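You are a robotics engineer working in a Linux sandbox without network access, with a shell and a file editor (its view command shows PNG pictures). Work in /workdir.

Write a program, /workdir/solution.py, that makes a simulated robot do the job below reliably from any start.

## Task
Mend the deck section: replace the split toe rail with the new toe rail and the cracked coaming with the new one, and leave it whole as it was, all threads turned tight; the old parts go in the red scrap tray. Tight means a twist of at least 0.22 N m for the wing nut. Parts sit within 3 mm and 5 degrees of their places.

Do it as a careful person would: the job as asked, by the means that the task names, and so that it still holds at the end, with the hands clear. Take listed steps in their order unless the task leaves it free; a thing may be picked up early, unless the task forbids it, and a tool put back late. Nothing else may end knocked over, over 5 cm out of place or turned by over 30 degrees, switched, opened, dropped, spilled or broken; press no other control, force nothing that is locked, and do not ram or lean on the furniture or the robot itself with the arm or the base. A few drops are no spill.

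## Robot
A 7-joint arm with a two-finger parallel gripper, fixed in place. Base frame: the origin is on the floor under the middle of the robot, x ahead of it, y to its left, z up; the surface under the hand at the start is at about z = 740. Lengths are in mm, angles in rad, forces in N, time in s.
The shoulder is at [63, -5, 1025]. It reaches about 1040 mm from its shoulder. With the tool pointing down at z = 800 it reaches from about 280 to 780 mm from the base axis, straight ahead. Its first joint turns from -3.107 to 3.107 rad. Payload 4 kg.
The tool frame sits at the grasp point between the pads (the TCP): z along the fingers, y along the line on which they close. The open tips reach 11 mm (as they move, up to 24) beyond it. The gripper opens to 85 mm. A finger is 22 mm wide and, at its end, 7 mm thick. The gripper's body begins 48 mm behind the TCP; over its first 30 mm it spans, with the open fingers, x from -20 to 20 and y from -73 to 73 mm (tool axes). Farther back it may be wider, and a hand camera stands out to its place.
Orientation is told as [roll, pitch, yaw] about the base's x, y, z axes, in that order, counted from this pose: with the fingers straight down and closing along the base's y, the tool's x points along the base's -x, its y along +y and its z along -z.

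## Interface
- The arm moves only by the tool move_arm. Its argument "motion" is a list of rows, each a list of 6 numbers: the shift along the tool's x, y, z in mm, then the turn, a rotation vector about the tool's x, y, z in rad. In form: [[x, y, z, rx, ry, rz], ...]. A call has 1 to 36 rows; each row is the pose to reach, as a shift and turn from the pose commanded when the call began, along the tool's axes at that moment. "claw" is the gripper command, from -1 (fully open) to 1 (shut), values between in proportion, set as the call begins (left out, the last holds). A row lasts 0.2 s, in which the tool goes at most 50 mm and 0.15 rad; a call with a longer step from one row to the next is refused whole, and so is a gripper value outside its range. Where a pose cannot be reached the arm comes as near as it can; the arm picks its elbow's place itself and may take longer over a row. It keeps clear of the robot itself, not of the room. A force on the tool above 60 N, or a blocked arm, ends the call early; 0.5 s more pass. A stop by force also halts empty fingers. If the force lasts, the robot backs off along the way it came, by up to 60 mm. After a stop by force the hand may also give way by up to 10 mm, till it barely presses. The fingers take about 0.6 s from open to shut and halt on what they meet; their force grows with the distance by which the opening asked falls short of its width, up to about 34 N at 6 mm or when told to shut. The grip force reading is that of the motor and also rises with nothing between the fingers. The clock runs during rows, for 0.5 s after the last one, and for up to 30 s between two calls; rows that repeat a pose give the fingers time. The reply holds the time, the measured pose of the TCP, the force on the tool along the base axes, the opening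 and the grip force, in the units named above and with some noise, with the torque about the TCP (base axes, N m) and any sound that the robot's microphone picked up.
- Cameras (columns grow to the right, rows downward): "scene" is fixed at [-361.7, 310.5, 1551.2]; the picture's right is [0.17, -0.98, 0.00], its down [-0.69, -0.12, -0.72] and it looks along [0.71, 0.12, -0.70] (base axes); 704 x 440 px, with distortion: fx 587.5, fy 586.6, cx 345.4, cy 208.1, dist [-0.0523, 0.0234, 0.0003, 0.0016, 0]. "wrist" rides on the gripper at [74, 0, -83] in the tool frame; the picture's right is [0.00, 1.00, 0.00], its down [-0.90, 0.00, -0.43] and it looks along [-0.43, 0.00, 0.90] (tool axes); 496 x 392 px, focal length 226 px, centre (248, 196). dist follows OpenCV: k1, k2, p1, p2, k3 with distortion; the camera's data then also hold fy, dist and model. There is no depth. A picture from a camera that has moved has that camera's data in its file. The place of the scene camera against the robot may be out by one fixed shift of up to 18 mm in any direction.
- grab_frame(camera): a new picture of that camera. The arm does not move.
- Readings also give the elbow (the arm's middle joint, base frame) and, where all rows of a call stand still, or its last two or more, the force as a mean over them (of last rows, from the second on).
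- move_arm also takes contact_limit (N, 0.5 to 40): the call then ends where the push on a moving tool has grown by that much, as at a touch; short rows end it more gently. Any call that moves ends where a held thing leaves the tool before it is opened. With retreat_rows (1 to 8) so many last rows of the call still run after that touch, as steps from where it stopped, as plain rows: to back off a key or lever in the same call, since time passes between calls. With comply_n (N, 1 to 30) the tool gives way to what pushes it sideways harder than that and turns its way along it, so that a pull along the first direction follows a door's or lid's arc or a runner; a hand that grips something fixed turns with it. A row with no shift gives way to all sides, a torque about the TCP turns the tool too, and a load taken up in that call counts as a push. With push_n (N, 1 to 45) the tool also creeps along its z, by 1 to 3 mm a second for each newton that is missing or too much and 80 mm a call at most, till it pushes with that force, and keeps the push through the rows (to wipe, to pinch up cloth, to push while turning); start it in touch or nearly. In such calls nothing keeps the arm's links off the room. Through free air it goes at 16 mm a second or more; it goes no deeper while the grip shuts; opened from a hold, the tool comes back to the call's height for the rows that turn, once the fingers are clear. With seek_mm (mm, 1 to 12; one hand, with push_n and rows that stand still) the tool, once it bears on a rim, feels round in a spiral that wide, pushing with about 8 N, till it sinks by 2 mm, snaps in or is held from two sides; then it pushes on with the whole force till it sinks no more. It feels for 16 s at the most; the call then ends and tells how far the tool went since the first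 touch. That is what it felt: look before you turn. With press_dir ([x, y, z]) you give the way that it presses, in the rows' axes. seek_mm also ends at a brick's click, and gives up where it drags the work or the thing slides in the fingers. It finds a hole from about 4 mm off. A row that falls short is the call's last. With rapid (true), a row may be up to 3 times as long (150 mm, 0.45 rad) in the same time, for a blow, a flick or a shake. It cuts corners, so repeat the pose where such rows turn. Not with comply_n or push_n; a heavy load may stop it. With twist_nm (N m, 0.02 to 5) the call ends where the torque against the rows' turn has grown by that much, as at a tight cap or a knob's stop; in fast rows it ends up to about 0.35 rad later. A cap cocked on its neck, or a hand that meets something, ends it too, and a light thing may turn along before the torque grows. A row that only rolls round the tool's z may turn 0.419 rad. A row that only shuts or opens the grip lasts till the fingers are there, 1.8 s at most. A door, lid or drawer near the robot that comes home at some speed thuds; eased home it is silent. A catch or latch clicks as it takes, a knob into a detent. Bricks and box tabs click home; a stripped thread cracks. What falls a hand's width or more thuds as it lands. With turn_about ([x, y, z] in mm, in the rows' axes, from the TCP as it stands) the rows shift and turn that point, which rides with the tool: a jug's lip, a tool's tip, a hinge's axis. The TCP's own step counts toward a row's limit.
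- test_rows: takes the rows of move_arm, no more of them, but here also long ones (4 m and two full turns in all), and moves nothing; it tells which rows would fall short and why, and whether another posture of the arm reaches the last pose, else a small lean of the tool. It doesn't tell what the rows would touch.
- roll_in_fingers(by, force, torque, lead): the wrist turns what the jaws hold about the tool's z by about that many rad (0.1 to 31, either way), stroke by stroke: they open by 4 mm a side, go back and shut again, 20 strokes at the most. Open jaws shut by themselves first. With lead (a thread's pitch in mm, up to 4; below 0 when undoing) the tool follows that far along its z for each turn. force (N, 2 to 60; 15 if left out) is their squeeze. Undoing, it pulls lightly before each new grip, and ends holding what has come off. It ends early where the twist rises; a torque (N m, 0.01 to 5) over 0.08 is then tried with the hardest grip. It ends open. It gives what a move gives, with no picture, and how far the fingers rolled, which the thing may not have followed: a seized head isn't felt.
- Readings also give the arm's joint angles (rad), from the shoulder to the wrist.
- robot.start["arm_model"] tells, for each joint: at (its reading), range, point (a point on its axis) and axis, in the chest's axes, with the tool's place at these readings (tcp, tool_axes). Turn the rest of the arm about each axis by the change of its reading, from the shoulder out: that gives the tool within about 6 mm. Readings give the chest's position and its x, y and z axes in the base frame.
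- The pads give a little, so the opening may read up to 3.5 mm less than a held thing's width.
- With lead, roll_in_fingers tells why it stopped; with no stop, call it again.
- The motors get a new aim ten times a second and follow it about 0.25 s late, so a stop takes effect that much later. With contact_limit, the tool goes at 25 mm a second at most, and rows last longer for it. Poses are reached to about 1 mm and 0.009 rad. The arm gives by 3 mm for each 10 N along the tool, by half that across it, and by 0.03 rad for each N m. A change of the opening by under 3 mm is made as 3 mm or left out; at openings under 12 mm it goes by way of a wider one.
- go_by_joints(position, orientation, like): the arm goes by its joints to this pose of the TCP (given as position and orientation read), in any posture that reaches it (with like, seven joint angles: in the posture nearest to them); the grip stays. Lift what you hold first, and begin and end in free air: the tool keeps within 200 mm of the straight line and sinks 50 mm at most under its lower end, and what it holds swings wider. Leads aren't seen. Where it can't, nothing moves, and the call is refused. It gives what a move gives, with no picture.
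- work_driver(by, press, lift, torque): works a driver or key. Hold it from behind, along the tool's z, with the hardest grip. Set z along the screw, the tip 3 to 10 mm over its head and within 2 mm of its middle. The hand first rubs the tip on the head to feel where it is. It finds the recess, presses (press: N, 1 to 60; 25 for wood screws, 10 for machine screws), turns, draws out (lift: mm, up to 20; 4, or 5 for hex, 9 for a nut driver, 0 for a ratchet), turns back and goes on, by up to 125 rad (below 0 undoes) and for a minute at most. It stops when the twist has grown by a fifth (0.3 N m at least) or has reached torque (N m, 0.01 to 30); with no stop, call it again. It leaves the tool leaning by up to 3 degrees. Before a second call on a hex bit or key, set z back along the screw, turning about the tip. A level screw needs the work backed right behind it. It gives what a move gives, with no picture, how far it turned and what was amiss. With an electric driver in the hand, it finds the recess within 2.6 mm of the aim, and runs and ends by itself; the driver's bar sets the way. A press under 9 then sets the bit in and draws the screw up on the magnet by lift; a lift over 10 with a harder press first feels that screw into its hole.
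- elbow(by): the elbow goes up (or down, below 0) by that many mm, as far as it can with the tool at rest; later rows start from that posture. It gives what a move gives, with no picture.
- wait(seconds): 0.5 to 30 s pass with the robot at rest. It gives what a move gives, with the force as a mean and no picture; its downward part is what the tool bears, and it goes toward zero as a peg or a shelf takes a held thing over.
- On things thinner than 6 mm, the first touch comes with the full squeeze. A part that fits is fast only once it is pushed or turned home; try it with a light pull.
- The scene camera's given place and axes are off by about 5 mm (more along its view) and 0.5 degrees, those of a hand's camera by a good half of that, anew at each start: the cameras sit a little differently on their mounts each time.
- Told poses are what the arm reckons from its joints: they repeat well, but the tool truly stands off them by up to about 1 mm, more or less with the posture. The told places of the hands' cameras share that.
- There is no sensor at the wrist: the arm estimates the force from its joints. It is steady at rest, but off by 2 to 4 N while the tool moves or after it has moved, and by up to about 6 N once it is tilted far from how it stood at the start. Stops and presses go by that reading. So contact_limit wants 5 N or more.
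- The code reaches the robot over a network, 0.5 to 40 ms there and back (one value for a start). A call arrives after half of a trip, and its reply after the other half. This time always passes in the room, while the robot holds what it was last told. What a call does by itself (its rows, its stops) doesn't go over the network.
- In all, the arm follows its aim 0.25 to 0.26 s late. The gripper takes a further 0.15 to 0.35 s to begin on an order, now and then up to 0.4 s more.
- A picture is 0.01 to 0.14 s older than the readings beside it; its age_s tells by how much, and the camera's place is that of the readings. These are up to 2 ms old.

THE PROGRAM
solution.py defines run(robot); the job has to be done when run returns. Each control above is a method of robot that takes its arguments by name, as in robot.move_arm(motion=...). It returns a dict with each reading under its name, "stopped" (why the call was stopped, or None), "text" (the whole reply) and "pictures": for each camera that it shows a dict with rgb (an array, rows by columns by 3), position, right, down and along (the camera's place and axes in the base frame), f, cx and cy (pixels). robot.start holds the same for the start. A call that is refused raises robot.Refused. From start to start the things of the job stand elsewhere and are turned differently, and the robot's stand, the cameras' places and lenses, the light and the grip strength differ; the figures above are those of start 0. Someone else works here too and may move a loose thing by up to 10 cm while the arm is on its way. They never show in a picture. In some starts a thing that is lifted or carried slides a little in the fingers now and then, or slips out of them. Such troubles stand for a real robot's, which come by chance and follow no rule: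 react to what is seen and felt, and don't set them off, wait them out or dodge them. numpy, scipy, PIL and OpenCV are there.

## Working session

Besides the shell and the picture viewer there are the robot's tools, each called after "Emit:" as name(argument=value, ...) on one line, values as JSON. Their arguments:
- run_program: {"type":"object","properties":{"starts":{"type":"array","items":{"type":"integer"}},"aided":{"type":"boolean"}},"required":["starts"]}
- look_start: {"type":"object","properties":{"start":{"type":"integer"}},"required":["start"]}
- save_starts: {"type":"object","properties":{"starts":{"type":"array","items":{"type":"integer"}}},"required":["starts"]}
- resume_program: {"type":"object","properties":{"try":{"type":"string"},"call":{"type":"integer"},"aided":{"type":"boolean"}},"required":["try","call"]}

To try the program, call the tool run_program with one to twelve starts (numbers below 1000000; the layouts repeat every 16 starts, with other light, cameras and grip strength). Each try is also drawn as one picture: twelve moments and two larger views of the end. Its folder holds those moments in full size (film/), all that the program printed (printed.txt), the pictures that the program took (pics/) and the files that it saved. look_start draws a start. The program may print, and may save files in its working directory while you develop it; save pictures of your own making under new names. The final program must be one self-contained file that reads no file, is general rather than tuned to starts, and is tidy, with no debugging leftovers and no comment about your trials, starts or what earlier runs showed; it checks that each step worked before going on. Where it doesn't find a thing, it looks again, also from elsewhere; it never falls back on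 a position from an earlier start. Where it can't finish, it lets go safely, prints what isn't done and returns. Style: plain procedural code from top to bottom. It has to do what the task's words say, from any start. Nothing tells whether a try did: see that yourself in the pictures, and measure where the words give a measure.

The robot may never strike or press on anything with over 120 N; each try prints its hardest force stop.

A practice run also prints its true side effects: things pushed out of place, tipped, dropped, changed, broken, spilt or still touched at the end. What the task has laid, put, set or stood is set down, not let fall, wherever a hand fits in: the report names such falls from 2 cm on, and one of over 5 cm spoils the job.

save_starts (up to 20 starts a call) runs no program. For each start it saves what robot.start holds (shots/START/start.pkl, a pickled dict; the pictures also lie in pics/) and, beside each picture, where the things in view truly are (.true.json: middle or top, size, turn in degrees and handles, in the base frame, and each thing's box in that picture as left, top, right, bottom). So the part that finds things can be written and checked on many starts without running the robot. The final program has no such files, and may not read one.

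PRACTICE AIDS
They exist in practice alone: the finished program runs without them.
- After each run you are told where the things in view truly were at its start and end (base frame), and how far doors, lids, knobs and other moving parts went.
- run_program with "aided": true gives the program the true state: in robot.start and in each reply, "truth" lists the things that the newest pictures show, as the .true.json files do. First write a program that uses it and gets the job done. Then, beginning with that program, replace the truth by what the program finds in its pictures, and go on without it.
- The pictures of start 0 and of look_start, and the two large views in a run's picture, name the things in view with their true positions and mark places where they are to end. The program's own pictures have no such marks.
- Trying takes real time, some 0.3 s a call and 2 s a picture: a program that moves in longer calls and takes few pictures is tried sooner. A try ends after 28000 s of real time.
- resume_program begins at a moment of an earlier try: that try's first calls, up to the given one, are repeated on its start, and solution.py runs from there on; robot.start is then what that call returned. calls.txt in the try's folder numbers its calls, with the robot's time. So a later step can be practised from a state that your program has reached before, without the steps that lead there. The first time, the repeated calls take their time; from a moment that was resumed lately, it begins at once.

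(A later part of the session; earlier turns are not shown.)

Emit:
run_program(starts=[0,1,2,3,5,7,9,13,14,16,17,18], aided=true)

```text
start 0: the program ran to its end; ended at 67 s after 58 calls; force stops 0; side effects: none; picture: runs/009_start0/film.png
truly, at the start (base frame, mm): new toe rail middle [205.0, 627.0, 759.0], turned 49.0 degrees; sheet track middle [295.0, 366.0, 825.0], turned -45.0 degrees; new coaming middle [156.0, 725.0, 782.0], turned 32.0 degrees; coaming cap middle [373.0, 443.0, 872.0], turned -45.0 degrees; wing nut middle [224.0, 436.0, 840.0], turned -45.0 degrees; wing nut middle [366.0, 295.0, 840.0], turned -45.0 degrees; wing nut middle [302.0, 514.0, 888.0], turned -45.0 degrees; wing nut middle [443.0, 373.0, 888.0], turned -45.0 degrees; split toe rail middle [295.0, 366.0, 801.0], turned -45.0 degrees; cracked coaming middle [373.0, 443.0, 824.0], turned -45.0 degrees; red scrap tray top [583.0, 209.0, 744.0], turned -45.0 degrees; red scrap tray middle [583.0, 209.0, 757.0], turned -45.0 degrees
truly, at the end (base frame, mm): new toe rail middle [207.0, 625.0, 759.0], turned 50.0 degrees; sheet track middle [295.0, 366.0, 825.0], turned -45.0 degrees; new coaming middle [156.0, 725.0, 782.0], turned 32.0 degrees; coaming cap middle [373.0, 443.0, 872.0], turned -45.0 degrees; wing nut middle [224.0, 436.0, 840.0], turned -45.0 degrees; wing nut middle [366.0, 295.0, 840.0], turned -45.0 degrees; wing nut middle [302.0, 514.0, 888.0], turned -45.0 degrees; split toe rail middle [295.0, 366.0, 801.0], turned -45.0 degrees; cracked coaming middle [373.0, 443.0, 824.0], turned -45.0 degrees
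took new toe rail 15.5 [-0.6 -0.  16.2] 32.0
took new coaming 43.0 [10.  -2.7 67.7] 0.0
   0 43.7 [ 0.5 -8.   5.4] 3 0.0 h 35 
took new toe rail 52.7 [12.  -6.4 42.9] 0.0
   0 53.5 [1.1 0.4 7.7] 0 0.0 h 34 stopped in row 1: the held thing left the tool; th
took new coaming 63.5 [ 11.2 -11.8  66. ] 0.0
   0 64.3 [ 0.  -0.5  8.4] 0 0.0 h 35

start 1: the program ran to its end; ended at 103 s after 85 calls; force stops 0; side effects: none; picture: runs/009_start1/film.png
truly, at the start (base frame, mm): new toe rail middle [271.0, 483.0, 759.0], turned 47.0 degrees; sheet track middle [401.0, 260.0, 825.0], turned -45.0 degrees; new coaming middle [276.0, 670.0, 782.0], turned 67.0 degrees; coaming cap middle [479.0, 337.0, 872.0], turned -45.0 degrees; wing nut middle [330.0, 330.0, 840.0], turned -45.0 degrees; wing nut middle [472.0, 189.0, 840.0], turned -45.0 degrees; wing nut middle [408.0, 408.0, 888.0], turned -45.0 degrees; wing nut middle [549.0, 267.0, 888.0], turned -45.0 degrees; split toe rail middle [401.0, 260.0, 801.0], turned -45.0 degrees; cracked coaming middle [479.0, 337.0, 824.0], turned -45.0 degrees; red scrap tray top [689.0, 103.0, 744.0], turned -45.0 degrees
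truly, at the end (base frame, mm): new toe rail middle [268.0, 483.0, 759.0], turned 47.0 degrees; sheet track middle [401.0, 260.0, 825.0], turned -45.0 degrees; new coaming middle [258.0, 633.0, 782.0], turned 68.0 degrees; coaming cap middle [479.0, 337.0, 872.0], turned -45.0 degrees; wing nut middle [330.0, 330.0, 840.0], turned -45.0 degrees; wing nut middle [472.0, 189.0, 840.0], turned -45.0 degrees; wing nut middle [408.0, 408.0, 888.0], turned -45.0 degrees; wing nut middle [549.0, 267.0, 888.0], turned -45.0 degrees; split toe rail middle [401.0, 260.0, 801.0], turned -45.0 degrees; cracked coaming middle [479.0, 337.0, 824.0], turned -45.0 degrees; red scrap tray top [689.0, 103.0, 744.0], turned -45.0 degrees
took new toe rail 15.6 [-1.1  0.1 23.4] 32.1
took new coaming 42.3 [-0.  -0.1 39. ] 23.9
took new toe rail 69.2 [-1.5  0.3 22.5] 32.1
took new coaming 95.8 [-0.1  0.2 38.8] 23.9
   3 99.8 [ -1.3  -1.2 119.4] 0 0.0 h 120 stopped in row 4: the held thing left the tool; th

start 2: the program ran to its end; ended at 115 s after 94 calls; force stops 0; side effects: none; picture: runs/009_start2/film.png
truly, at the start (base frame, mm): new toe rail middle [270.0, 567.0, 759.0], turned -160.0 degrees; sheet track middle [401.0, 330.0, 825.0], turned -45.0 degrees; new coaming middle [159.0, 674.0, 782.0], turned 36.0 degrees; coaming cap middle [479.0, 408.0, 872.0], turned -45.0 degrees; wing nut middle [330.0, 401.0, 840.0], turned -45.0 degrees; wing nut middle [472.0, 260.0, 840.0], turned -45.0 degrees; wing nut middle [408.0, 479.0, 888.0], turned -45.0 degrees; wing nut middle [549.0, 337.0, 888.0], turned -45.0 degrees; split toe rail middle [401.0, 330.0, 801.0], turned -45.0 degrees; cracked coaming middle [479.0, 408.0, 824.0], turned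 -45.0 degrees; red scrap tray top [689.0, 173.0, 744.0], turned -45.0 degrees
truly, at the end (base frame, mm): new toe rail middle [270.0, 567.0, 759.0], turned -160.0 degrees; sheet track middle [401.0, 330.0, 825.0], turned -45.0 degrees; new coaming middle [160.0, 674.0, 782.0], turned 36.0 degrees; coaming cap middle [479.0, 408.0, 872.0], turned -45.0 degrees; wing nut middle [330.0, 401.0, 840.0], turned -45.0 degrees; wing nut middle [472.0, 260.0, 840.0], turned -45.0 degrees; wing nut middle [408.0, 479.0, 888.0], turned -45.0 degrees; wing nut middle [549.0, 337.0, 888.0], turned -45.0 degrees; split toe rail middle [401.0, 330.0, 801.0], turned -45.0 degrees; cracked coaming middle [479.0, 408.0, 824.0], turned -45.0 degrees
took new toe rail 14.5 [-1.5 -0.2 16.5] 32.0
took new coaming 40.3 [-1.1  0.1 38.2] 24.1
took new toe rail 68.6 [-1.8  0.5 15.7] 32.0
took new coaming 95.2 [-0.8 -0.1 38.2] 24.1

start 3: the program ran to its end; ended at 114 s after 94 calls; force stops 0; side effects: none; picture: runs/009_start3/film.png
truly, at the start (base frame, mm): new toe rail middle [260.0, 457.0, 759.0], turned 37.0 degrees; sheet track middle [401.0, 260.0, 825.0], turned -45.0 degrees; new coaming middle [136.0, 624.0, 782.0], turned 57.0 degrees; coaming cap middle [479.0, 337.0, 872.0], turned -45.0 degrees; wing nut middle [330.0, 330.0, 840.0], turned -45.0 degrees; wing nut middle [472.0, 189.0, 840.0], turned -45.0 degrees; wing nut middle [408.0, 408.0, 888.0], turned -45.0 degrees; wing nut middle [549.0, 267.0, 888.0], turned -45.0 degrees; split toe rail middle [401.0, 260.0, 801.0], turned -45.0 degrees; cracked coaming middle [479.0, 337.0, 824.0], turned -45.0 degrees; red scrap tray top [689.0, 103.0, 744.0], turned -45.0 degrees
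truly, at the end (base frame, mm): new toe rail middle [261.0, 456.0, 759.0], turned 37.0 degrees; sheet track middle [401.0, 260.0, 825.0], turned -45.0 degrees; new coaming middle [137.0, 623.0, 782.0], turned 57.0 degrees; coaming cap middle [479.0, 337.0, 872.0], turned -45.0 degrees; wing nut middle [330.0, 330.0, 840.0], turned -45.0 degrees; wing nut middle [472.0, 189.0, 840.0], turned -45.0 degrees; wing nut middle [408.0, 408.0, 888.0], turned -45.0 degrees; wing nut middle [549.0, 267.0, 888.0], turned -45.0 degrees; split toe rail middle [401.0, 260.0, 801.0], turned -45.0 degrees; cracked coaming middle [479.0, 337.0, 824.0], turned -45.0 degrees; red scrap tray top [689.0, 103.0, 744.0], turned -45.0 degrees
took new toe rail 14.6 [-0.9  0.8 15.9] 32.0
took new coaming 40.6 [-1.3  0.4 38.6] 23.9
took new toe rail 66.5 [ 0.2 -0.  16. ] 32.0
   6 75.1 [0.1 0.1 3.8] 0 32.0 h 165 
took new coaming 93.3 [-0.7  0.4 38.6] 23.9
   4 100.2 [ 0.5 -0.8 -0.5] 1 23.9 h 118

start 5: the program ran to its end; ended at 117 s after 94 calls; force stops 0; side effects: none; picture: runs/009_start5/film.png
truly, at the start (base frame, mm): new toe rail middle [254.0, 566.0, 759.0], turned 43.0 degrees; sheet track middle [401.0, 330.0, 825.0], turned -45.0 degrees; new coaming middle [195.0, 698.0, 782.0], turned 78.0 degrees; coaming cap middle [479.0, 408.0, 872.0], turned -45.0 degrees; wing nut middle [330.0, 401.0, 840.0], turned -45.0 degrees; wing nut middle [472.0, 260.0, 840.0], turned -45.0 degrees; wing nut middle [408.0, 479.0, 888.0], turned -45.0 degrees; wing nut middle [549.0, 337.0, 888.0], turned -45.0 degrees; split toe rail middle [401.0, 330.0, 801.0], turned -45.0 degrees; cracked coaming middle [479.0, 408.0, 824.0], turned -45.0 degrees; red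 scrap tray top [689.0, 173.0, 744.0], turned -45.0 degrees
truly, at the end (base frame, mm): new toe rail middle [255.0, 566.0, 759.0], turned 43.0 degrees; sheet track middle [401.0, 330.0, 825.0], turned -45.0 degrees; new coaming middle [197.0, 698.0, 782.0], turned 78.0 degrees; coaming cap middle [479.0, 408.0, 872.0], turned -45.0 degrees; wing nut middle [330.0, 401.0, 840.0], turned -45.0 degrees; wing nut middle [472.0, 260.0, 840.0], turned -45.0 degrees; wing nut middle [408.0, 479.0, 888.0], turned -45.0 degrees; wing nut middle [549.0, 337.0, 888.0], turned -45.0 degrees; split toe rail middle [401.0, 330.0, 801.0], turned -45.0 degrees; cracked coaming middle [479.0, 408.0, 824.0], turned -45.0 degrees; red scrap tray top [689.0, 173.0, 744.0], turned -45.0 degrees
took new toe rail 15.4 [-0.9 -0.5 16.4] 32.0
   4 21.2 [ 1.4 -0.6  0.2] 0 32.0 h 166 
took new coaming 41.6 [ 0.5 -1.  38.8] 24.0
   0 42.3 [-0.1  0.2 -0.3] 1 24.0 h 8 
   1 43.0 [-0.5  0.2  0.6] 1 24.0 h 28 
   2 44.6 [0.9 0.1 0. ] 1 24.0 h 61 
   3 45.9 [-0.1 -0.6 -0.1] 1 24.0 h 119 
took new toe rail 71.6 [ 0.6 -0.2 15.9] 32.0
took new coaming 97.1 [ 0.1 -0.9 38.8] 24.0
   8 108.6 [ 0.4 -0.4 -0.4] 1 24.0 h 118

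start 7: the program ran to its end; ended at 111 s after 94 calls; force stops 0; side effects: none; picture: runs/009_start7/film.png
truly, at the start (base frame, mm): new toe rail middle [358.0, 515.0, 759.0], turned 23.0 degrees; sheet track middle [472.0, 260.0, 825.0], turned -45.0 degrees; new coaming middle [208.0, 603.0, 782.0], turned -156.0 degrees; coaming cap middle [549.0, 337.0, 872.0], turned -45.0 degrees; wing nut middle [401.0, 330.0, 840.0], turned -45.0 degrees; wing nut middle [542.0, 189.0, 840.0], turned -45.0 degrees; wing nut middle [479.0, 408.0, 888.0], turned -45.0 degrees; wing nut middle [620.0, 267.0, 888.0], turned -45.0 degrees; split toe rail middle [472.0, 260.0, 801.0], turned -45.0 degrees; cracked coaming middle [549.0, 337.0, 824.0], turned -45.0 degrees; red scrap tray top [760.0, 103.0, 744.0], turned -45.0 degrees
truly, at the end (base frame, mm): new toe rail middle [358.0, 516.0, 759.0], turned 23.0 degrees; sheet track middle [472.0, 260.0, 825.0], turned -45.0 degrees; new coaming middle [207.0, 604.0, 782.0], turned -156.0 degrees; coaming cap middle [549.0, 337.0, 872.0], turned -45.0 degrees; wing nut middle [401.0, 330.0, 840.0], turned -45.0 degrees; wing nut middle [479.0, 408.0, 888.0], turned -45.0 degrees; split toe rail middle [472.0, 260.0, 801.0], turned -45.0 degrees; cracked coaming middle [549.0, 337.0, 824.0], turned -45.0 degrees; red scrap tray top [760.0, 103.0, 744.0], turned -45.0 degrees
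took new toe rail 13.5 [ 1.1 -0.7 16.5] 31.9
took new coaming 39.2 [-0.4 -0.2 39.3] 24.1
   0 40.1 [0.5 0.3 0. ] 1 24.1 h 9 
   1 40.8 [-0.2 -0.1 -0.2] 1 24.1 h 30 
   2 41.7 [-0.3 -0.   0.6] 1 24.1 h 61 
   5 46.3 [ 0.5  0.5 -0.1] 1 24.1 h 120 
   6 47.8 [-0.1 -0.5 -0.9] 1 24.1 h 120 
   7 49.3 [0.5 0.1 0.6] 1 24.1 h 119 
took new toe rail 64.8 [ 0.6 -0.5 16.3] 31.9
took new coaming 90.7 [ 0.1  0.3 39.6] 24.1

start 9: the program ran to its end; ended at 116 s after 94 calls; force stops 0; side effects: none; picture: runs/009_start9/film.png
truly, at the start (base frame, mm): new toe rail middle [406.0, 532.0, 759.0], turned 44.0 degrees; sheet track middle [507.0, 295.0, 825.0], turned -45.0 degrees; new coaming middle [350.0, 617.0, 782.0], turned -135.0 degrees; coaming cap middle [585.0, 373.0, 872.0], turned -45.0 degrees; wing nut middle [436.0, 366.0, 840.0], turned -45.0 degrees; wing nut middle [578.0, 224.0, 840.0], turned -45.0 degrees; wing nut middle [514.0, 443.0, 888.0], turned -45.0 degrees; wing nut middle [655.0, 302.0, 888.0], turned -45.0 degrees; split toe rail middle [507.0, 295.0, 801.0], turned -45.0 degrees; cracked coaming middle [585.0, 373.0, 824.0], turned -45.0 degrees; red scrap tray top [795.0, 138.0, 744.0], turned -45.0 degrees
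truly, at the end (base frame, mm): new toe rail middle [406.0, 531.0, 759.0], turned 44.0 degrees; sheet track middle [507.0, 295.0, 825.0], turned -45.0 degrees; new coaming middle [351.0, 617.0, 782.0], turned -135.0 degrees; coaming cap middle [585.0, 373.0, 872.0], turned -45.0 degrees; wing nut middle [436.0, 366.0, 840.0], turned -45.0 degrees; wing nut middle [578.0, 224.0, 840.0], turned -45.0 degrees; wing nut middle [514.0, 443.0, 888.0], turned -45.0 degrees; wing nut middle [655.0, 302.0, 888.0], turned -45.0 degrees; split toe rail middle [507.0, 295.0, 801.0], turned -45.0 degrees; cracked coaming middle [585.0, 373.0, 824.0], turned -45.0 degrees; red scrap tray top [795.0, 138.0, 744.0], turned -45.0 degrees
took new toe rail 15.7 [-0.9 -0.1 16.2] 31.9
took new coaming 41.7 [-0.6 -0.1 38.5] 24.0
took new toe rail 67.4 [-0.8  0.2 15.6] 31.9
took new coaming 93.8 [-0.8 -0.2 38.6] 24.0

start 13: the program ran to its end; ended at 127 s after 94 calls; force stops 0; side effects: none; picture: runs/009_start13/film.png
truly, at the start (base frame, mm): new toe rail middle [336.0, 603.0, 759.0], turned -136.0 degrees; sheet track middle [401.0, 330.0, 825.0], turned -45.0 degrees; new coaming middle [246.0, 697.0, 782.0], turned 61.0 degrees; coaming cap middle [479.0, 408.0, 872.0], turned -45.0 degrees; wing nut middle [330.0, 401.0, 840.0], turned -45.0 degrees; wing nut middle [472.0, 260.0, 840.0], turned -45.0 degrees; wing nut middle [408.0, 479.0, 888.0], turned -45.0 degrees; wing nut middle [549.0, 337.0, 888.0], turned -45.0 degrees; split toe rail middle [401.0, 330.0, 801.0], turned -45.0 degrees; cracked coaming middle [479.0, 408.0, 824.0], turned -45.0 degrees; red scrap tray top [689.0, 173.0, 744.0], turned -45.0 degrees; red scrap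 tray middle [689.0, 173.0, 757.0], turned -45.0 degrees
truly, at the end (base frame, mm): new toe rail middle [336.0, 602.0, 759.0], turned -136.0 degrees; sheet track middle [401.0, 330.0, 825.0], turned -45.0 degrees; new coaming middle [247.0, 696.0, 782.0], turned 61.0 degrees; coaming cap middle [479.0, 408.0, 872.0], turned -45.0 degrees; wing nut middle [330.0, 401.0, 840.0], turned -45.0 degrees; wing nut middle [472.0, 260.0, 840.0], turned -45.0 degrees; wing nut middle [549.0, 337.0, 888.0], turned -45.0 degrees; split toe rail middle [401.0, 330.0, 801.0], turned -45.0 degrees; cracked coaming middle [479.0, 408.0, 824.0], turned -45.0 degrees; red scrap tray top [689.0, 173.0, 744.0], turned -45.0 degrees
took new toe rail 16.3 [-0.9 -0.7 16.2] 32.0
took new coaming 43.5 [-1.5 -0.6 39.2] 24.2
   2 50.3 [ 0.6  0.3 -0.1] 1 24.2 h 60 
   5 55.6 [-0.9 -0.3  0. ] 1 24.2 h 119 
   7 59.0 [ 0.5 -0.4  0. ] 1 24.2 h 119 
   9 62.1 [-0.7  0.1  0. ] 1 24.2 h 118 
took new toe rail 76.2 [-1.2 -0.1 16.2] 32.0
took new coaming 104.7 [-1.5  0.3 39.7] 24.2
   2 107.7 [ 0.1 -1.2  0.2] 1 24.2 h 61

start 14: the program ran to its end; ended at 102 s after 87 calls; force stops 0; side effects: none; picture: runs/009_start14/film.png
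truly, at the start (base frame, mm): new toe rail middle [368.0, 573.0, 759.0], turned 55.0 degrees; sheet track middle [472.0, 260.0, 825.0], turned -45.0 degrees; new coaming middle [248.0, 620.0, 782.0], turned 41.0 degrees; coaming cap middle [549.0, 337.0, 872.0], turned -45.0 degrees; wing nut middle [401.0, 330.0, 840.0], turned -45.0 degrees; wing nut middle [542.0, 189.0, 840.0], turned -45.0 degrees; wing nut middle [479.0, 408.0, 888.0], turned -45.0 degrees; wing nut middle [620.0, 267.0, 888.0], turned -45.0 degrees; split toe rail middle [472.0, 260.0, 801.0], turned -45.0 degrees; cracked coaming middle [549.0, 337.0, 824.0], turned -45.0 degrees; red scrap tray top [760.0, 103.0, 744.0], turned -45.0 degrees
truly, at the end (base frame, mm): new toe rail middle [347.0, 538.0, 759.0], turned 59.0 degrees; sheet track middle [472.0, 260.0, 825.0], turned -45.0 degrees; new coaming middle [249.0, 620.0, 782.0], turned 40.0 degrees; coaming cap middle [549.0, 337.0, 872.0], turned -45.0 degrees; wing nut middle [401.0, 330.0, 840.0], turned -45.0 degrees; wing nut middle [542.0, 189.0, 840.0], turned -45.0 degrees; wing nut middle [479.0, 408.0, 888.0], turned -45.0 degrees; wing nut middle [620.0, 267.0, 888.0], turned -45.0 degrees; split toe rail middle [472.0, 260.0, 801.0], turned -45.0 degrees; cracked coaming middle [549.0, 337.0, 824.0], turned -45.0 degrees; red scrap tray top [760.0, 103.0, 744.0], turned -45.0 degrees
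took new toe rail 13.6 [-0.2  0.8 15.8] 31.9
took new coaming 39.7 [-1.9  0.3 38.7] 23.9
took new toe rail 66.3 [-1.6  0.8 15.9] 31.9
   5 73.6 [ -1.5   0.3 163.4] 0 0.0 h 165 stopped in row 5: the held thing left the tool; th
took new coaming 82.1 [-0.1  0.2 38.7] 23.9

start 16: the program ran to its end; ended at 67 s after 58 calls; force stops 0; side effects: none; picture: runs/009_start16/film.png
truly, at the start (base frame, mm): new toe rail middle [205.0, 627.0, 759.0], turned 49.0 degrees; sheet track middle [295.0, 366.0, 825.0], turned -45.0 degrees; new coaming middle [156.0, 725.0, 782.0], turned 32.0 degrees; coaming cap middle [373.0, 443.0, 872.0], turned -45.0 degrees; wing nut middle [224.0, 436.0, 840.0], turned -45.0 degrees; wing nut middle [366.0, 295.0, 840.0], turned -45.0 degrees; wing nut middle [302.0, 514.0, 888.0], turned -45.0 degrees; wing nut middle [443.0, 373.0, 888.0], turned -45.0 degrees; split toe rail middle [295.0, 366.0, 801.0], turned -45.0 degrees; cracked coaming middle [373.0, 443.0, 824.0], turned -45.0 degrees; red scrap tray top [583.0, 209.0, 744.0], turned -45.0 degrees
truly, at the end (base frame, mm): new toe rail middle [206.0, 627.0, 759.0], turned 50.0 degrees; sheet track middle [295.0, 366.0, 825.0], turned -45.0 degrees; new coaming middle [156.0, 725.0, 782.0], turned 32.0 degrees; coaming cap middle [373.0, 443.0, 872.0], turned -45.0 degrees; wing nut middle [224.0, 436.0, 840.0], turned -45.0 degrees; wing nut middle [366.0, 295.0, 840.0], turned -45.0 degrees; wing nut middle [302.0, 514.0, 888.0], turned -45.0 degrees; wing nut middle [443.0, 373.0, 888.0], turned -45.0 degrees; split toe rail middle [295.0, 366.0, 801.0], turned -45.0 degrees; cracked coaming middle [373.0, 443.0, 824.0], turned -45.0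 degrees; red scrap tray top [583.0, 209.0, 744.0], turned -45.0 degrees
took new toe rail 14.5 [ 0.1 -1.2 16.2] 32.0
took new coaming 42.4 [11.1 -3.4 67.6] 0.0
   0 43.1 [ 0.6 -7.5  6. ] 3 0.0 h 36 
took new toe rail 52.2 [14.5 -8.5 42.8] 0.0
   0 53.0 [ 0.5 -0.4  7. ] 0 0.0 h 34 stopped in row 1: the held thing left the tool; th
took new coaming 63.0 [ 11.1 -11.3  65.7] 0.0
   0 63.8 [-0.6 -0.5  8.3] 0 0.0 h 35

start 17: the program ran to its end; ended at 117 s after 94 calls; force stops 0; side effects: none; picture: runs/009_start17/film.png
truly, at the start (base frame, mm): new toe rail middle [271.0, 483.0, 759.0], turned 47.0 degrees; sheet track middle [401.0, 260.0, 825.0], turned -45.0 degrees; new coaming middle [276.0, 670.0, 782.0], turned 67.0 degrees; coaming cap middle [479.0, 337.0, 872.0], turned -45.0 degrees; wing nut middle [330.0, 330.0, 840.0], turned -45.0 degrees; wing nut middle [472.0, 189.0, 840.0], turned -45.0 degrees; wing nut middle [408.0, 408.0, 888.0], turned -45.0 degrees; wing nut middle [549.0, 267.0, 888.0], turned -45.0 degrees; split toe rail middle [401.0, 260.0, 801.0], turned -45.0 degrees; cracked coaming middle [479.0, 337.0, 824.0], turned -45.0 degrees; red scrap tray top [689.0, 103.0, 744.0], turned -45.0 degrees
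truly, at the end (base frame, mm): new toe rail middle [270.0, 485.0, 759.0], turned 47.0 degrees; sheet track middle [401.0, 260.0, 825.0], turned -45.0 degrees; new coaming middle [276.0, 671.0, 782.0], turned 66.0 degrees; coaming cap middle [479.0, 337.0, 872.0], turned -45.0 degrees; wing nut middle [330.0, 330.0, 840.0], turned -45.0 degrees; wing nut middle [472.0, 189.0, 840.0], turned -45.0 degrees; wing nut middle [408.0, 408.0, 888.0], turned -45.0 degrees; wing nut middle [549.0, 267.0, 888.0], turned -45.0 degrees; split toe rail middle [401.0, 260.0, 801.0], turned -45.0 degrees; cracked coaming middle [479.0, 337.0, 824.0], turned -45.0 degrees; red scrap tray top [689.0, 103.0, 744.0], turned -45.0 degrees
took new toe rail 14.4 [-0.4 -0.9 15.9] 32.1
   8 26.3 [ 1.5 -0.2  0.2] 0 32.1 h 165 
   11 30.6 [-1.6 -0.2 -0.4] 0 32.1 h 10 
took new coaming 40.4 [-0.7 -1.1 39.2] 23.9
took new toe rail 69.4 [-0.5 -1.4 16.8] 32.1
took new coaming 95.8 [-0.7 -1.3 39.4] 23.9

start 18: the program ran to its end; ended at 115 s after 94 calls; force stops 0; side effects: none; picture: runs/009_start18/film.png
truly, at the start (base frame, mm): new toe rail middle [270.0, 567.0, 759.0], turned -160.0 degrees; sheet track middle [401.0, 330.0, 825.0], turned -45.0 degrees; new coaming middle [159.0, 674.0, 782.0], turned 36.0 degrees; coaming cap middle [479.0, 408.0, 872.0], turned -45.0 degrees; wing nut middle [330.0, 401.0, 840.0], turned -45.0 degrees; wing nut middle [472.0, 260.0, 840.0], turned -45.0 degrees; wing nut middle [408.0, 479.0, 888.0], turned -45.0 degrees; wing nut middle [549.0, 337.0, 888.0], turned -45.0 degrees; split toe rail middle [401.0, 330.0, 801.0], turned -45.0 degrees; cracked coaming middle [479.0, 408.0, 824.0], turned -45.0 degrees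; red scrap tray top [689.0, 173.0, 744.0], turned -45.0 degrees
truly, at the end (base frame, mm): new toe rail middle [272.0, 566.0, 759.0], turned -160.0 degrees; sheet track middle [401.0, 330.0, 825.0], turned -45.0 degrees; new coaming middle [160.0, 673.0, 782.0], turned 36.0 degrees; coaming cap middle [479.0, 408.0, 872.0], turned -45.0 degrees; wing nut middle [330.0, 401.0, 840.0], turned -45.0 degrees; wing nut middle [472.0, 260.0, 840.0], turned -45.0 degrees; wing nut middle [408.0, 479.0, 888.0], turned -45.0 degrees; wing nut middle [549.0, 337.0, 888.0], turned -45.0 degrees; split toe rail middle [401.0, 330.0, 801.0], turned -45.0 degrees; cracked coaming middle [479.0, 408.0, 824.0], turned -45.0 degrees; red scrap tray top [689.0, 173.0, 744.0], turned -45.0 degrees
took new toe rail 14.5 [ 0.   0.5 15.7] 32.0
took new coaming 41.2 [-0.1 -0.5 38.6] 24.1
took new toe rail 68.5 [ 0.1 -0.4 15.5] 32.0
took new coaming 94.6 [ 0.7 -0.2 38.5] 24.1
```

```bash
cd /workdir; cat > dev/a_motion.py <<'EOF'
"""Mend the deck section: change the toe rail and the coaming, and bolt it all down again.

Lengths are in mm and angles in rad. A hand pose is [x, y, z, roll, lean, yaw]; a positive lean
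raises the wrist camera. The deck's frame has x along the rails and y from toe rail to coaming.
"""
import itertools

import cv2
import numpy as np
from scipy.optimize import least_squares
from scipy.spatial.transform import Rotation

PI = np.pi
UP = np.array([0.0, 0.0, 1.0])
TOOL_DOWN = np.diag([-1.0, 1.0, -1.0])
SHOULDER = np.array([60.0, 0.0, 1025.0])
ARM_SPAN = 728.0
WRIST_LENGTH = 310.0
TABLE = 740.0
S = {}


class Trouble(Exception):
    """A step went wrong; the text says what."""


# ---------------------------------------------------------------- geometry

def spin(vector):
    return cv2.Rodrigues(np.array(vector, float))[0]


def turned(yaw):
    return spin([0, 0, yaw])


def axes_of(pose):
    return turned(pose[5]) @ spin([0, pose[4], 0]) @ spin([pose[3], 0, 0]) @ TOOL_DOWN


def wrap(angle, period=2 * PI):
    return (angle + period / 2) % period - period / 2


def heading(vector):
    return np.arctan2(vector[1], vector[0])


def pose_of(place, axes):
    """The hand pose with these axes, its yaw counted so that the last joint stays in range."""
    roll, lean, yaw = Rotation.from_matrix(axes @ TOOL_DOWN).as_euler('xyz')
    outward = heading(place - SHOULDER) - PI
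    return np.r_[place, roll, lean, outward + wrap(yaw - outward)]


def hand(place, yaw, lean=0.0):
    return pose_of(np.array(place, float), axes_of([0, 0, 0, 0, lean, yaw]))


def raised(pose, height):
    return pose + np.r_[0, 0, height, 0, 0, 0]


def wrist_twist(pose):
    """About what the last joint reads at this pose."""
    return pose[5] - heading(pose[:3] - SHOULDER) + PI


def overreach(pose):
    wrist = pose[:3] - WRIST_LENGTH * axes_of(pose)[:, 2]
    return np.linalg.norm(wrist - SHOULDER) - ARM_SPAN


def drawn_in(pose):
    """The pose, drawn toward the robot as far as its reach asks."""
    pose = np.array(pose, float)
    inward = np.r_[SHOULDER[:2] - pose[:2], 0, 0, 0, 0]
    while overreach(pose) > 0:
        pose += 3 * inward / np.linalg.norm(inward)
    return pose


# ---------------------------------------------------------------- moving the arm

def take_readings(reply):
    """Keeps the measured pose, its yaw counted on from the pose last aimed at."""
    now = np.r_[reply['position'], reply['orientation']].astype(float)
    now[5] = S['aim'][5] + wrap(now[5] - S['aim'][5])
    S.update(now=now, width=reply['gripper_width'], stopped=reply['stopped'] or '',
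             force=np.array(reply['force'], float), twist=reply['ft_torque'][2])


def send(poses, opening=None, **options):
    """Runs through the poses, one to a row, and keeps track of the pose that the arm aims at."""
    if opening is not None:
        options['claw'] = float(np.clip(1 - opening / 42.5, -1, 1))
    poses = [np.array(pose, float) for pose in poses]
    while poses:
        start, axes = S['aim'], axes_of(S['aim'])
        count = 1 + max(i for i in range(min(36, len(poses)))
                        if i == 0 or all(abs(p[5] - start[5]) < PI + 0.01 for p in poses[:i + 1]))
        batch, poses = poses[:count], poses[count:]
        rows = []
        for pose in batch:
            turn = Rotation.from_matrix(axes.T @ axes_of(pose)).as_rotvec()
            if rows and np.linalg.norm(turn - rows[-1][3:]) > PI:
                turn *= 1 - 2 * PI / np.linalg.norm(turn)
            rows.append([float(x) for x in np.r_[axes.T @ (pose[:3] - start[:3]), turn]])
        reply = S['robot'].move_arm(motion=rows, **options)
        S['aim'] = (start + batch[-1]) / 2
        take_readings(reply)
        S['aim'] = batch[-1]
        if "on the row's line" in S['stopped']:
            weight = np.array([1, 1, 1, 100, 100, 100])
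            line, gone = (batch[-1] - start) * weight, (S['now'] - start) * weight
            S['aim'] = start + (batch[-1] - start) * (gone @ line) / (line @ line)
        elif S['stopped'] or np.linalg.norm(S['now'][:3] - S['aim'][:3]) > 14:
            S['aim'] = S['now'].copy()
        if S['stopped']:
            return False
    return True


def path(*goals, step=45.0, swing=0.14, start=None):
    """Rows from the present aim through the goals, on straight lines."""
    poses, last = [], S['aim'] if start is None else start
    for goal in goals:
        change = goal - last
        count = max(1, np.linalg.norm(change[:3]) / step, np.abs(change[3:]).sum() / swing)
        count = int(np.ceil(count - 1e-6))
        poses += [last + change * (i + 1) / count for i in range(count)]
        last = goal
    return poses


def go(*goals, step=45.0, **options):
    return send(path(*goals, step=step), **options)


def set_opening(width):
    send([S['aim']], opening=width)
EOF
cat > dev/log.py <<'EOF'

import pickle, time, traceback
np.set_printoptions(precision=2, suppress=True, linewidth=200)
LOG = {}
def log(*a):
    if 'f' not in LOG: LOG['f'] = open('log.txt', 'w')
    print(*a, file=LOG['f'], flush=True)
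EOF
cat dev/a_motion.py dev/log.py > solution.py; cat >> solution.py <<'EOF'
def run(robot):
    S['robot'] = robot
    T = {t['name']: t for t in robot.start['truth']}
    V = []
    def pic(tag):
        r = robot.grab_frame(camera='wrist'); V.append(dict(tag=tag, pic=r['pictures']['wrist'], now=S['now'].copy(), width=S['width'], truth=r['truth']))
        log(tag, S['now'], S['now'] - S['aim'], S['stopped'])
    def high(az): return hand(SHOULDER*[1,1,0] + [470*np.cos(az), 470*np.sin(az), 1120], az - PI, 0.3)
    az = heading(np.array(robot.start['position']) - SHOULDER)
    p = high(az)
    r = robot.go_by_joints(position=list(p[:3]), orientation=[0, p[4], wrap(p[5])], like=[az, .2, 0, 1.3, 0, 1.3, 0])
    S['aim'] = p; take_readings(r); log(r['joint angles'], r['t'])
    pic('high')
    for az in (0.0, 0.7, 1.4):
        go(high(az)); pic('high')
    a = np.radians(T['sheet track']['yaw']); D = turned(a)
    c = (np.array(T['sheet track']['centre']) + T['coaming cap']['centre'])/2; c[2] = 0
    for x, y, z, yaw, lean in [(0,0,1000,-PI/2,0), (100,55,950,0,0), (-60,-55,940,0,0), (-60,-55,940,-PI/2,0), (-100,55,950,-PI,0), (60,-55,940,-PI,0), (0,-55,980,-PI/2,.35)]:
        go(drawn_in(hand(c + D@[x,y,z], a + yaw, lean))); pic('deck')
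    for nm in ('new toe rail', 'new coaming'):
        t = T[nm]; c2 = np.array(t['centre']); a2 = np.radians(t['yaw'])
        if np.cos(a2 - heading(c2 - SHOULDER)) > 0: a2 -= PI
        go(drawn_in(hand([c2[0], c2[1], 1010], a2, 0.4))); pic(nm)
        go(drawn_in(hand([c2[0], c2[1], 950], a2, 0.4))); pic(nm)
    go(raised(drawn_in(raised(S['aim'], 60)), 0))
    go(drawn_in(hand(c + D@[300,0,1000], a - PI/2, 0.3))); pic('tray')
    pickle.dump((V, robot.start['truth']), open('views.pkl', 'wb'))
EOF
```

```text
(no output)
```

Emit:
run_program(starts=[0,4,7,9,11,12,14,15], aided=true)

```text
start 0: the program ran to its end; ended at 47 s after 33 calls; force stops 0; side effects: none; picture: runs/010_start0/film.png
truly, at the start (base frame, mm): new toe rail middle [205.0, 627.0, 759.0], turned 49.0 degrees; sheet track middle [295.0, 366.0, 825.0], turned -45.0 degrees; new coaming middle [156.0, 725.0, 782.0], turned 32.0 degrees; coaming cap middle [373.0, 443.0, 872.0], turned -45.0 degrees; wing nut middle [224.0, 436.0, 840.0], turned -45.0 degrees; wing nut middle [366.0, 295.0, 840.0], turned -45.0 degrees; wing nut middle [302.0, 514.0, 888.0], turned -45.0 degrees; wing nut middle [443.0, 373.0, 888.0], turned -45.0 degrees; split toe rail middle [295.0, 366.0, 801.0], turned -45.0 degrees; cracked coaming middle [373.0, 443.0, 824.0], turned -45.0 degrees; red scrap tray top [583.0, 209.0, 744.0], turned -45.0 degrees; red scrap tray middle [583.0, 209.0, 757.0], turned -45.0 degrees
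truly, at the end (base frame, mm): new toe rail middle [205.0, 627.0, 759.0], turned 49.0 degrees; sheet track middle [295.0, 366.0, 825.0], turned -45.0 degrees; new coaming middle [156.0, 725.0, 782.0], turned 32.0 degrees; coaming cap middle [373.0, 443.0, 872.0], turned -45.0 degrees; wing nut middle [224.0, 436.0, 840.0], turned -45.0 degrees; wing nut middle [366.0, 295.0, 840.0], turned -45.0 degrees; wing nut middle [302.0, 514.0, 888.0], turned -45.0 degrees; wing nut middle [443.0, 373.0, 888.0], turned -45.0 degrees; split toe rail middle [295.0, 366.0, 801.0], turned -45.0 degrees; cracked coaming middle [373.0, 443.0, 824.0], turned -45.0 degrees; red scrap tray top [583.0, 209.0, 744.0], turned -45.0 degrees; red scrap tray middle [583.0, 209.0, 757.0], turned -45.0 degrees

start 4: the program crashed; ended at 0 s after 1 calls; force stops 0; side effects: none; picture: runs/010_start4/film.png
truly, at the start (base frame, mm): new toe rail middle [181.0, 524.0, 759.0], turned -52.0 degrees; sheet track middle [401.0, 401.0, 825.0], turned -45.0 degrees; new coaming middle [302.0, 805.0, 782.0], turned 89.0 degrees; coaming cap middle [479.0, 479.0, 872.0], turned -45.0 degrees; wing nut middle [330.0, 472.0, 840.0], turned -45.0 degrees; wing nut middle [472.0, 330.0, 840.0], turned -45.0 degrees; wing nut middle [408.0, 549.0, 888.0], turned -45.0 degrees; wing nut middle [549.0, 408.0, 888.0], turned -45.0 degrees; split toe rail middle [401.0, 401.0, 801.0], turned -45.0 degrees; cracked coaming middle [479.0, 479.0, 824.0], turned -45.0 degrees; red scrap tray top [689.0, 244.0, 744.0], turned -45.0 degrees
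truly, at the end (base frame, mm): new toe rail middle [181.0, 524.0, 759.0], turned -52.0 degrees; sheet track middle [401.0, 401.0, 825.0], turned -45.0 degrees; new coaming middle [302.0, 805.0, 782.0], turned 89.0 degrees; coaming cap middle [479.0, 479.0, 872.0], turned -45.0 degrees; wing nut middle [330.0, 472.0, 840.0], turned -45.0 degrees; wing nut middle [472.0, 330.0, 840.0], turned -45.0 degrees; wing nut middle [408.0, 549.0, 888.0], turned -45.0 degrees; wing nut middle [549.0, 408.0, 888.0], turned -45.0 degrees; split toe rail middle [401.0, 401.0, 801.0], turned -45.0 degrees; cracked coaming middle [479.0, 479.0, 824.0], turned -45.0 degrees; red scrap tray top [689.0, 244.0, 744.0], turned -45.0 degrees
Traceback (most recent call last):
  File "solution.py", line 159, in run
    r = robot.go_by_joints(position=list(p[:3]), orientation=[0, p[4], wrap(p[5])], like=[az, .2, 0, 1.3, 0, 1.3, 0])
Refused: it found no way there; nothing moved

start 7: the program ran to its end; ended at 45 s after 33 calls; force stops 0; side effects: none; picture: runs/010_start7/film.png
truly, at the start (base frame, mm): new toe rail middle [358.0, 515.0, 759.0], turned 23.0 degrees; sheet track middle [472.0, 260.0, 825.0], turned -45.0 degrees; new coaming middle [208.0, 603.0, 782.0], turned -156.0 degrees; coaming cap middle [549.0, 337.0, 872.0], turned -45.0 degrees; wing nut middle [401.0, 330.0, 840.0], turned -45.0 degrees; wing nut middle [542.0, 189.0, 840.0], turned -45.0 degrees; wing nut middle [479.0, 408.0, 888.0], turned -45.0 degrees; wing nut middle [620.0, 267.0, 888.0], turned -45.0 degrees; split toe rail middle [472.0, 260.0, 801.0], turned -45.0 degrees; cracked coaming middle [549.0, 337.0, 824.0], turned -45.0 degrees; red scrap tray top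 [760.0, 103.0, 744.0], turned -45.0 degrees
truly, at the end (base frame, mm): new toe rail middle [358.0, 515.0, 759.0], turned 23.0 degrees; sheet track middle [472.0, 260.0, 825.0], turned -45.0 degrees; new coaming middle [208.0, 603.0, 782.0], turned -156.0 degrees; coaming cap middle [549.0, 337.0, 872.0], turned -45.0 degrees; wing nut middle [401.0, 330.0, 840.0], turned -45.0 degrees; wing nut middle [542.0, 189.0, 840.0], turned -45.0 degrees; wing nut middle [479.0, 408.0, 888.0], turned -45.0 degrees; wing nut middle [620.0, 267.0, 888.0], turned -45.0 degrees; split toe rail middle [472.0, 260.0, 801.0], turned -45.0 degrees; cracked coaming middle [549.0, 337.0, 824.0], turned -45.0 degrees; red scrap tray top [760.0, 103.0, 744.0], turned -45.0 degrees; red scrap tray middle [760.0, 103.0, 757.0], turned -45.0 degrees

start 9: the program ran to its end; ended at 48 s after 33 calls; force stops 0; side effects: none; picture: runs/010_start9/film.png
truly, at the start (base frame, mm): new toe rail middle [406.0, 532.0, 759.0], turned 44.0 degrees; sheet track middle [507.0, 295.0, 825.0], turned -45.0 degrees; new coaming middle [350.0, 617.0, 782.0], turned -135.0 degrees; coaming cap middle [585.0, 373.0, 872.0], turned -45.0 degrees; wing nut middle [436.0, 366.0, 840.0], turned -45.0 degrees; wing nut middle [578.0, 224.0, 840.0], turned -45.0 degrees; wing nut middle [514.0, 443.0, 888.0], turned -45.0 degrees; wing nut middle [655.0, 302.0, 888.0], turned -45.0 degrees; split toe rail middle [507.0, 295.0, 801.0], turned -45.0 degrees; cracked coaming middle [585.0, 373.0, 824.0], turned -45.0 degrees; red scrap tray top [795.0, 138.0, 744.0], turned -45.0 degrees
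truly, at the end (base frame, mm): new toe rail middle [406.0, 532.0, 759.0], turned 44.0 degrees; sheet track middle [507.0, 295.0, 825.0], turned -45.0 degrees; new coaming middle [350.0, 617.0, 782.0], turned -135.0 degrees; coaming cap middle [585.0, 373.0, 872.0], turned -45.0 degrees; wing nut middle [436.0, 366.0, 840.0], turned -45.0 degrees; wing nut middle [578.0, 224.0, 840.0], turned -45.0 degrees; wing nut middle [514.0, 443.0, 888.0], turned -45.0 degrees; wing nut middle [655.0, 302.0, 888.0], turned -45.0 degrees; split toe rail middle [507.0, 295.0, 801.0], turned -45.0 degrees; cracked coaming middle [585.0, 373.0, 824.0], turned -45.0 degrees; red scrap tray top [795.0, 138.0, 744.0], turned -45.0 degrees; red scrap tray middle [795.0, 138.0, 757.0], turned -45.0 degrees

start 11: the program ran to its end; ended at 49 s after 33 calls; force stops 0; side effects: none; picture: runs/010_start11/film.png
truly, at the start (base frame, mm): new toe rail middle [371.0, 610.0, 759.0], turned 37.0 degrees; sheet track middle [436.0, 366.0, 825.0], turned -45.0 degrees; new coaming middle [221.0, 778.0, 782.0], turned -72.0 degrees; coaming cap middle [514.0, 443.0, 872.0], turned -45.0 degrees; wing nut middle [366.0, 436.0, 840.0], turned -45.0 degrees; wing nut middle [507.0, 295.0, 840.0], turned -45.0 degrees; wing nut middle [443.0, 514.0, 888.0], turned -45.0 degrees; wing nut middle [585.0, 373.0, 888.0], turned -45.0 degrees; split toe rail middle [436.0, 366.0, 801.0], turned -45.0 degrees; cracked coaming middle [514.0, 443.0, 824.0], turned -45.0 degrees; red scrap tray top [725.0, 209.0, 744.0], turned -45.0 degrees
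truly, at the end (base frame, mm): new toe rail middle [371.0, 610.0, 759.0], turned 37.0 degrees; sheet track middle [436.0, 366.0, 825.0], turned -45.0 degrees; new coaming middle [221.0, 778.0, 782.0], turned -72.0 degrees; coaming cap middle [514.0, 443.0, 872.0], turned -45.0 degrees; wing nut middle [366.0, 436.0, 840.0], turned -45.0 degrees; wing nut middle [507.0, 295.0, 840.0], turned -45.0 degrees; wing nut middle [443.0, 514.0, 888.0], turned -45.0 degrees; wing nut middle [585.0, 373.0, 888.0], turned -45.0 degrees; split toe rail middle [436.0, 366.0, 801.0], turned -45.0 degrees; cracked coaming middle [514.0, 443.0, 824.0], turned -45.0 degrees; red scrap tray top [725.0, 209.0, 744.0], turned -45.0 degrees; red scrap tray middle [725.0, 209.0, 757.0], turned -45.0 degrees

start 12: the program ran to its end; ended at 46 s after 33 calls; force stops 0; side effects: none; picture: runs/010_start12/film.png
truly, at the start (base frame, mm): new toe rail middle [373.0, 539.0, 759.0], turned 50.0 degrees; sheet track middle [401.0, 260.0, 825.0], turned -45.0 degrees; new coaming middle [231.0, 674.0, 782.0], turned -174.0 degrees; coaming cap middle [479.0, 337.0, 872.0], turned -45.0 degrees; wing nut middle [330.0, 330.0, 840.0], turned -45.0 degrees; wing nut middle [472.0, 189.0, 840.0], turned -45.0 degrees; wing nut middle [408.0, 408.0, 888.0], turned -45.0 degrees; wing nut middle [549.0, 267.0, 888.0], turned -45.0 degrees; split toe rail middle [401.0, 260.0, 801.0], turned -45.0 degrees; cracked coaming middle [479.0, 337.0, 824.0], turned -45.0 degrees; red scrap tray top [689.0, 103.0, 744.0], turned -45.0 degrees
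truly, at the end (base frame, mm): new toe rail middle [373.0, 539.0, 759.0], turned 50.0 degrees; sheet track middle [401.0, 260.0, 825.0], turned -45.0 degrees; new coaming middle [231.0, 674.0, 782.0], turned -174.0 degrees; coaming cap middle [479.0, 337.0, 872.0], turned -45.0 degrees; wing nut middle [330.0, 330.0, 840.0], turned -45.0 degrees; wing nut middle [472.0, 189.0, 840.0], turned -45.0 degrees; wing nut middle [408.0, 408.0, 888.0], turned -45.0 degrees; wing nut middle [549.0, 267.0, 888.0], turned -45.0 degrees; split toe rail middle [401.0, 260.0, 801.0], turned -45.0 degrees; cracked coaming middle [479.0, 337.0, 824.0], turned -45.0 degrees; red scrap tray top [689.0, 103.0, 744.0], turned -45.0 degrees; red scrap tray middle [689.0, 103.0, 757.0], turned -45.0 degrees

start 14: the program ran to its end; ended at 44 s after 33 calls; force stops 0; side effects: none; picture: runs/010_start14/film.png
truly, at the start (base frame, mm): new toe rail middle [368.0, 573.0, 759.0], turned 55.0 degrees; sheet track middle [472.0, 260.0, 825.0], turned -45.0 degrees; new coaming middle [248.0, 620.0, 782.0], turned 41.0 degrees; coaming cap middle [549.0, 337.0, 872.0], turned -45.0 degrees; wing nut middle [401.0, 330.0, 840.0], turned -45.0 degrees; wing nut middle [542.0, 189.0, 840.0], turned -45.0 degrees; wing nut middle [479.0, 408.0, 888.0], turned -45.0 degrees; wing nut middle [620.0, 267.0, 888.0], turned -45.0 degrees; split toe rail middle [472.0, 260.0, 801.0], turned -45.0 degrees; cracked coaming middle [549.0, 337.0, 824.0], turned -45.0 degrees; red scrap tray top [760.0, 103.0, 744.0], turned -45.0 degrees
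truly, at the end (base frame, mm): new toe rail middle [368.0, 573.0, 759.0], turned 55.0 degrees; sheet track middle [472.0, 260.0, 825.0], turned -45.0 degrees; new coaming middle [248.0, 620.0, 782.0], turned 41.0 degrees; coaming cap middle [549.0, 337.0, 872.0], turned -45.0 degrees; wing nut middle [401.0, 330.0, 840.0], turned -45.0 degrees; wing nut middle [542.0, 189.0, 840.0], turned -45.0 degrees; wing nut middle [479.0, 408.0, 888.0], turned -45.0 degrees; wing nut middle [620.0, 267.0, 888.0], turned -45.0 degrees; split toe rail middle [472.0, 260.0, 801.0], turned -45.0 degrees; cracked coaming middle [549.0, 337.0, 824.0], turned -45.0 degrees; red scrap tray top [760.0, 103.0, 744.0], turned -45.0 degrees; red scrap tray middle [760.0, 103.0, 757.0], turned -45.0 degrees

start 15: the program ran to its end; ended at 45 s after 33 calls; force stops 0; side effects: none; picture: runs/010_start15/film.png
truly, at the start (base frame, mm): new toe rail middle [636.0, 208.0, 759.0], turned 2.0 degrees; sheet track middle [567.0, 0.0, 825.0], turned -90.0 degrees; new coaming middle [634.0, 377.0, 782.0], turned -18.0 degrees; coaming cap middle [677.0, 0.0, 872.0], turned -90.0 degrees; wing nut middle [567.0, 100.0, 840.0], turned -90.0 degrees; wing nut middle [567.0, -100.0, 840.0], turned -90.0 degrees; wing nut middle [677.0, 100.0, 888.0], turned -90.0 degrees; wing nut middle [677.0, -100.0, 888.0], turned -90.0 degrees; split toe rail middle [567.0, 0.0, 801.0], turned -90.0 degrees; cracked coaming middle [677.0, 0.0, 824.0], turned -90.0 degrees; red scrap tray top [660.0, -315.0, 744.0], turned -90.0 degrees
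truly, at the end (base frame, mm): new toe rail middle [636.0, 208.0, 759.0], turned 2.0 degrees; sheet track middle [567.0, 0.0, 825.0], turned -90.0 degrees; new coaming middle [634.0, 377.0, 782.0], turned -18.0 degrees; coaming cap middle [677.0, 0.0, 872.0], turned -90.0 degrees; wing nut middle [567.0, 100.0, 840.0], turned -90.0 degrees; wing nut middle [567.0, -100.0, 840.0], turned -90.0 degrees; wing nut middle [677.0, 100.0, 888.0], turned -90.0 degrees; wing nut middle [677.0, -100.0, 888.0], turned -90.0 degrees; split toe rail middle [567.0, 0.0, 801.0], turned -90.0 degrees; cracked coaming middle [677.0, 0.0, 824.0], turned -90.0 degrees; red scrap tray top [660.0, -315.0, 744.0], turned -90.0 degrees; red scrap tray middle [660.0, -315.0, 757.0], turned -90.0 degrees
```

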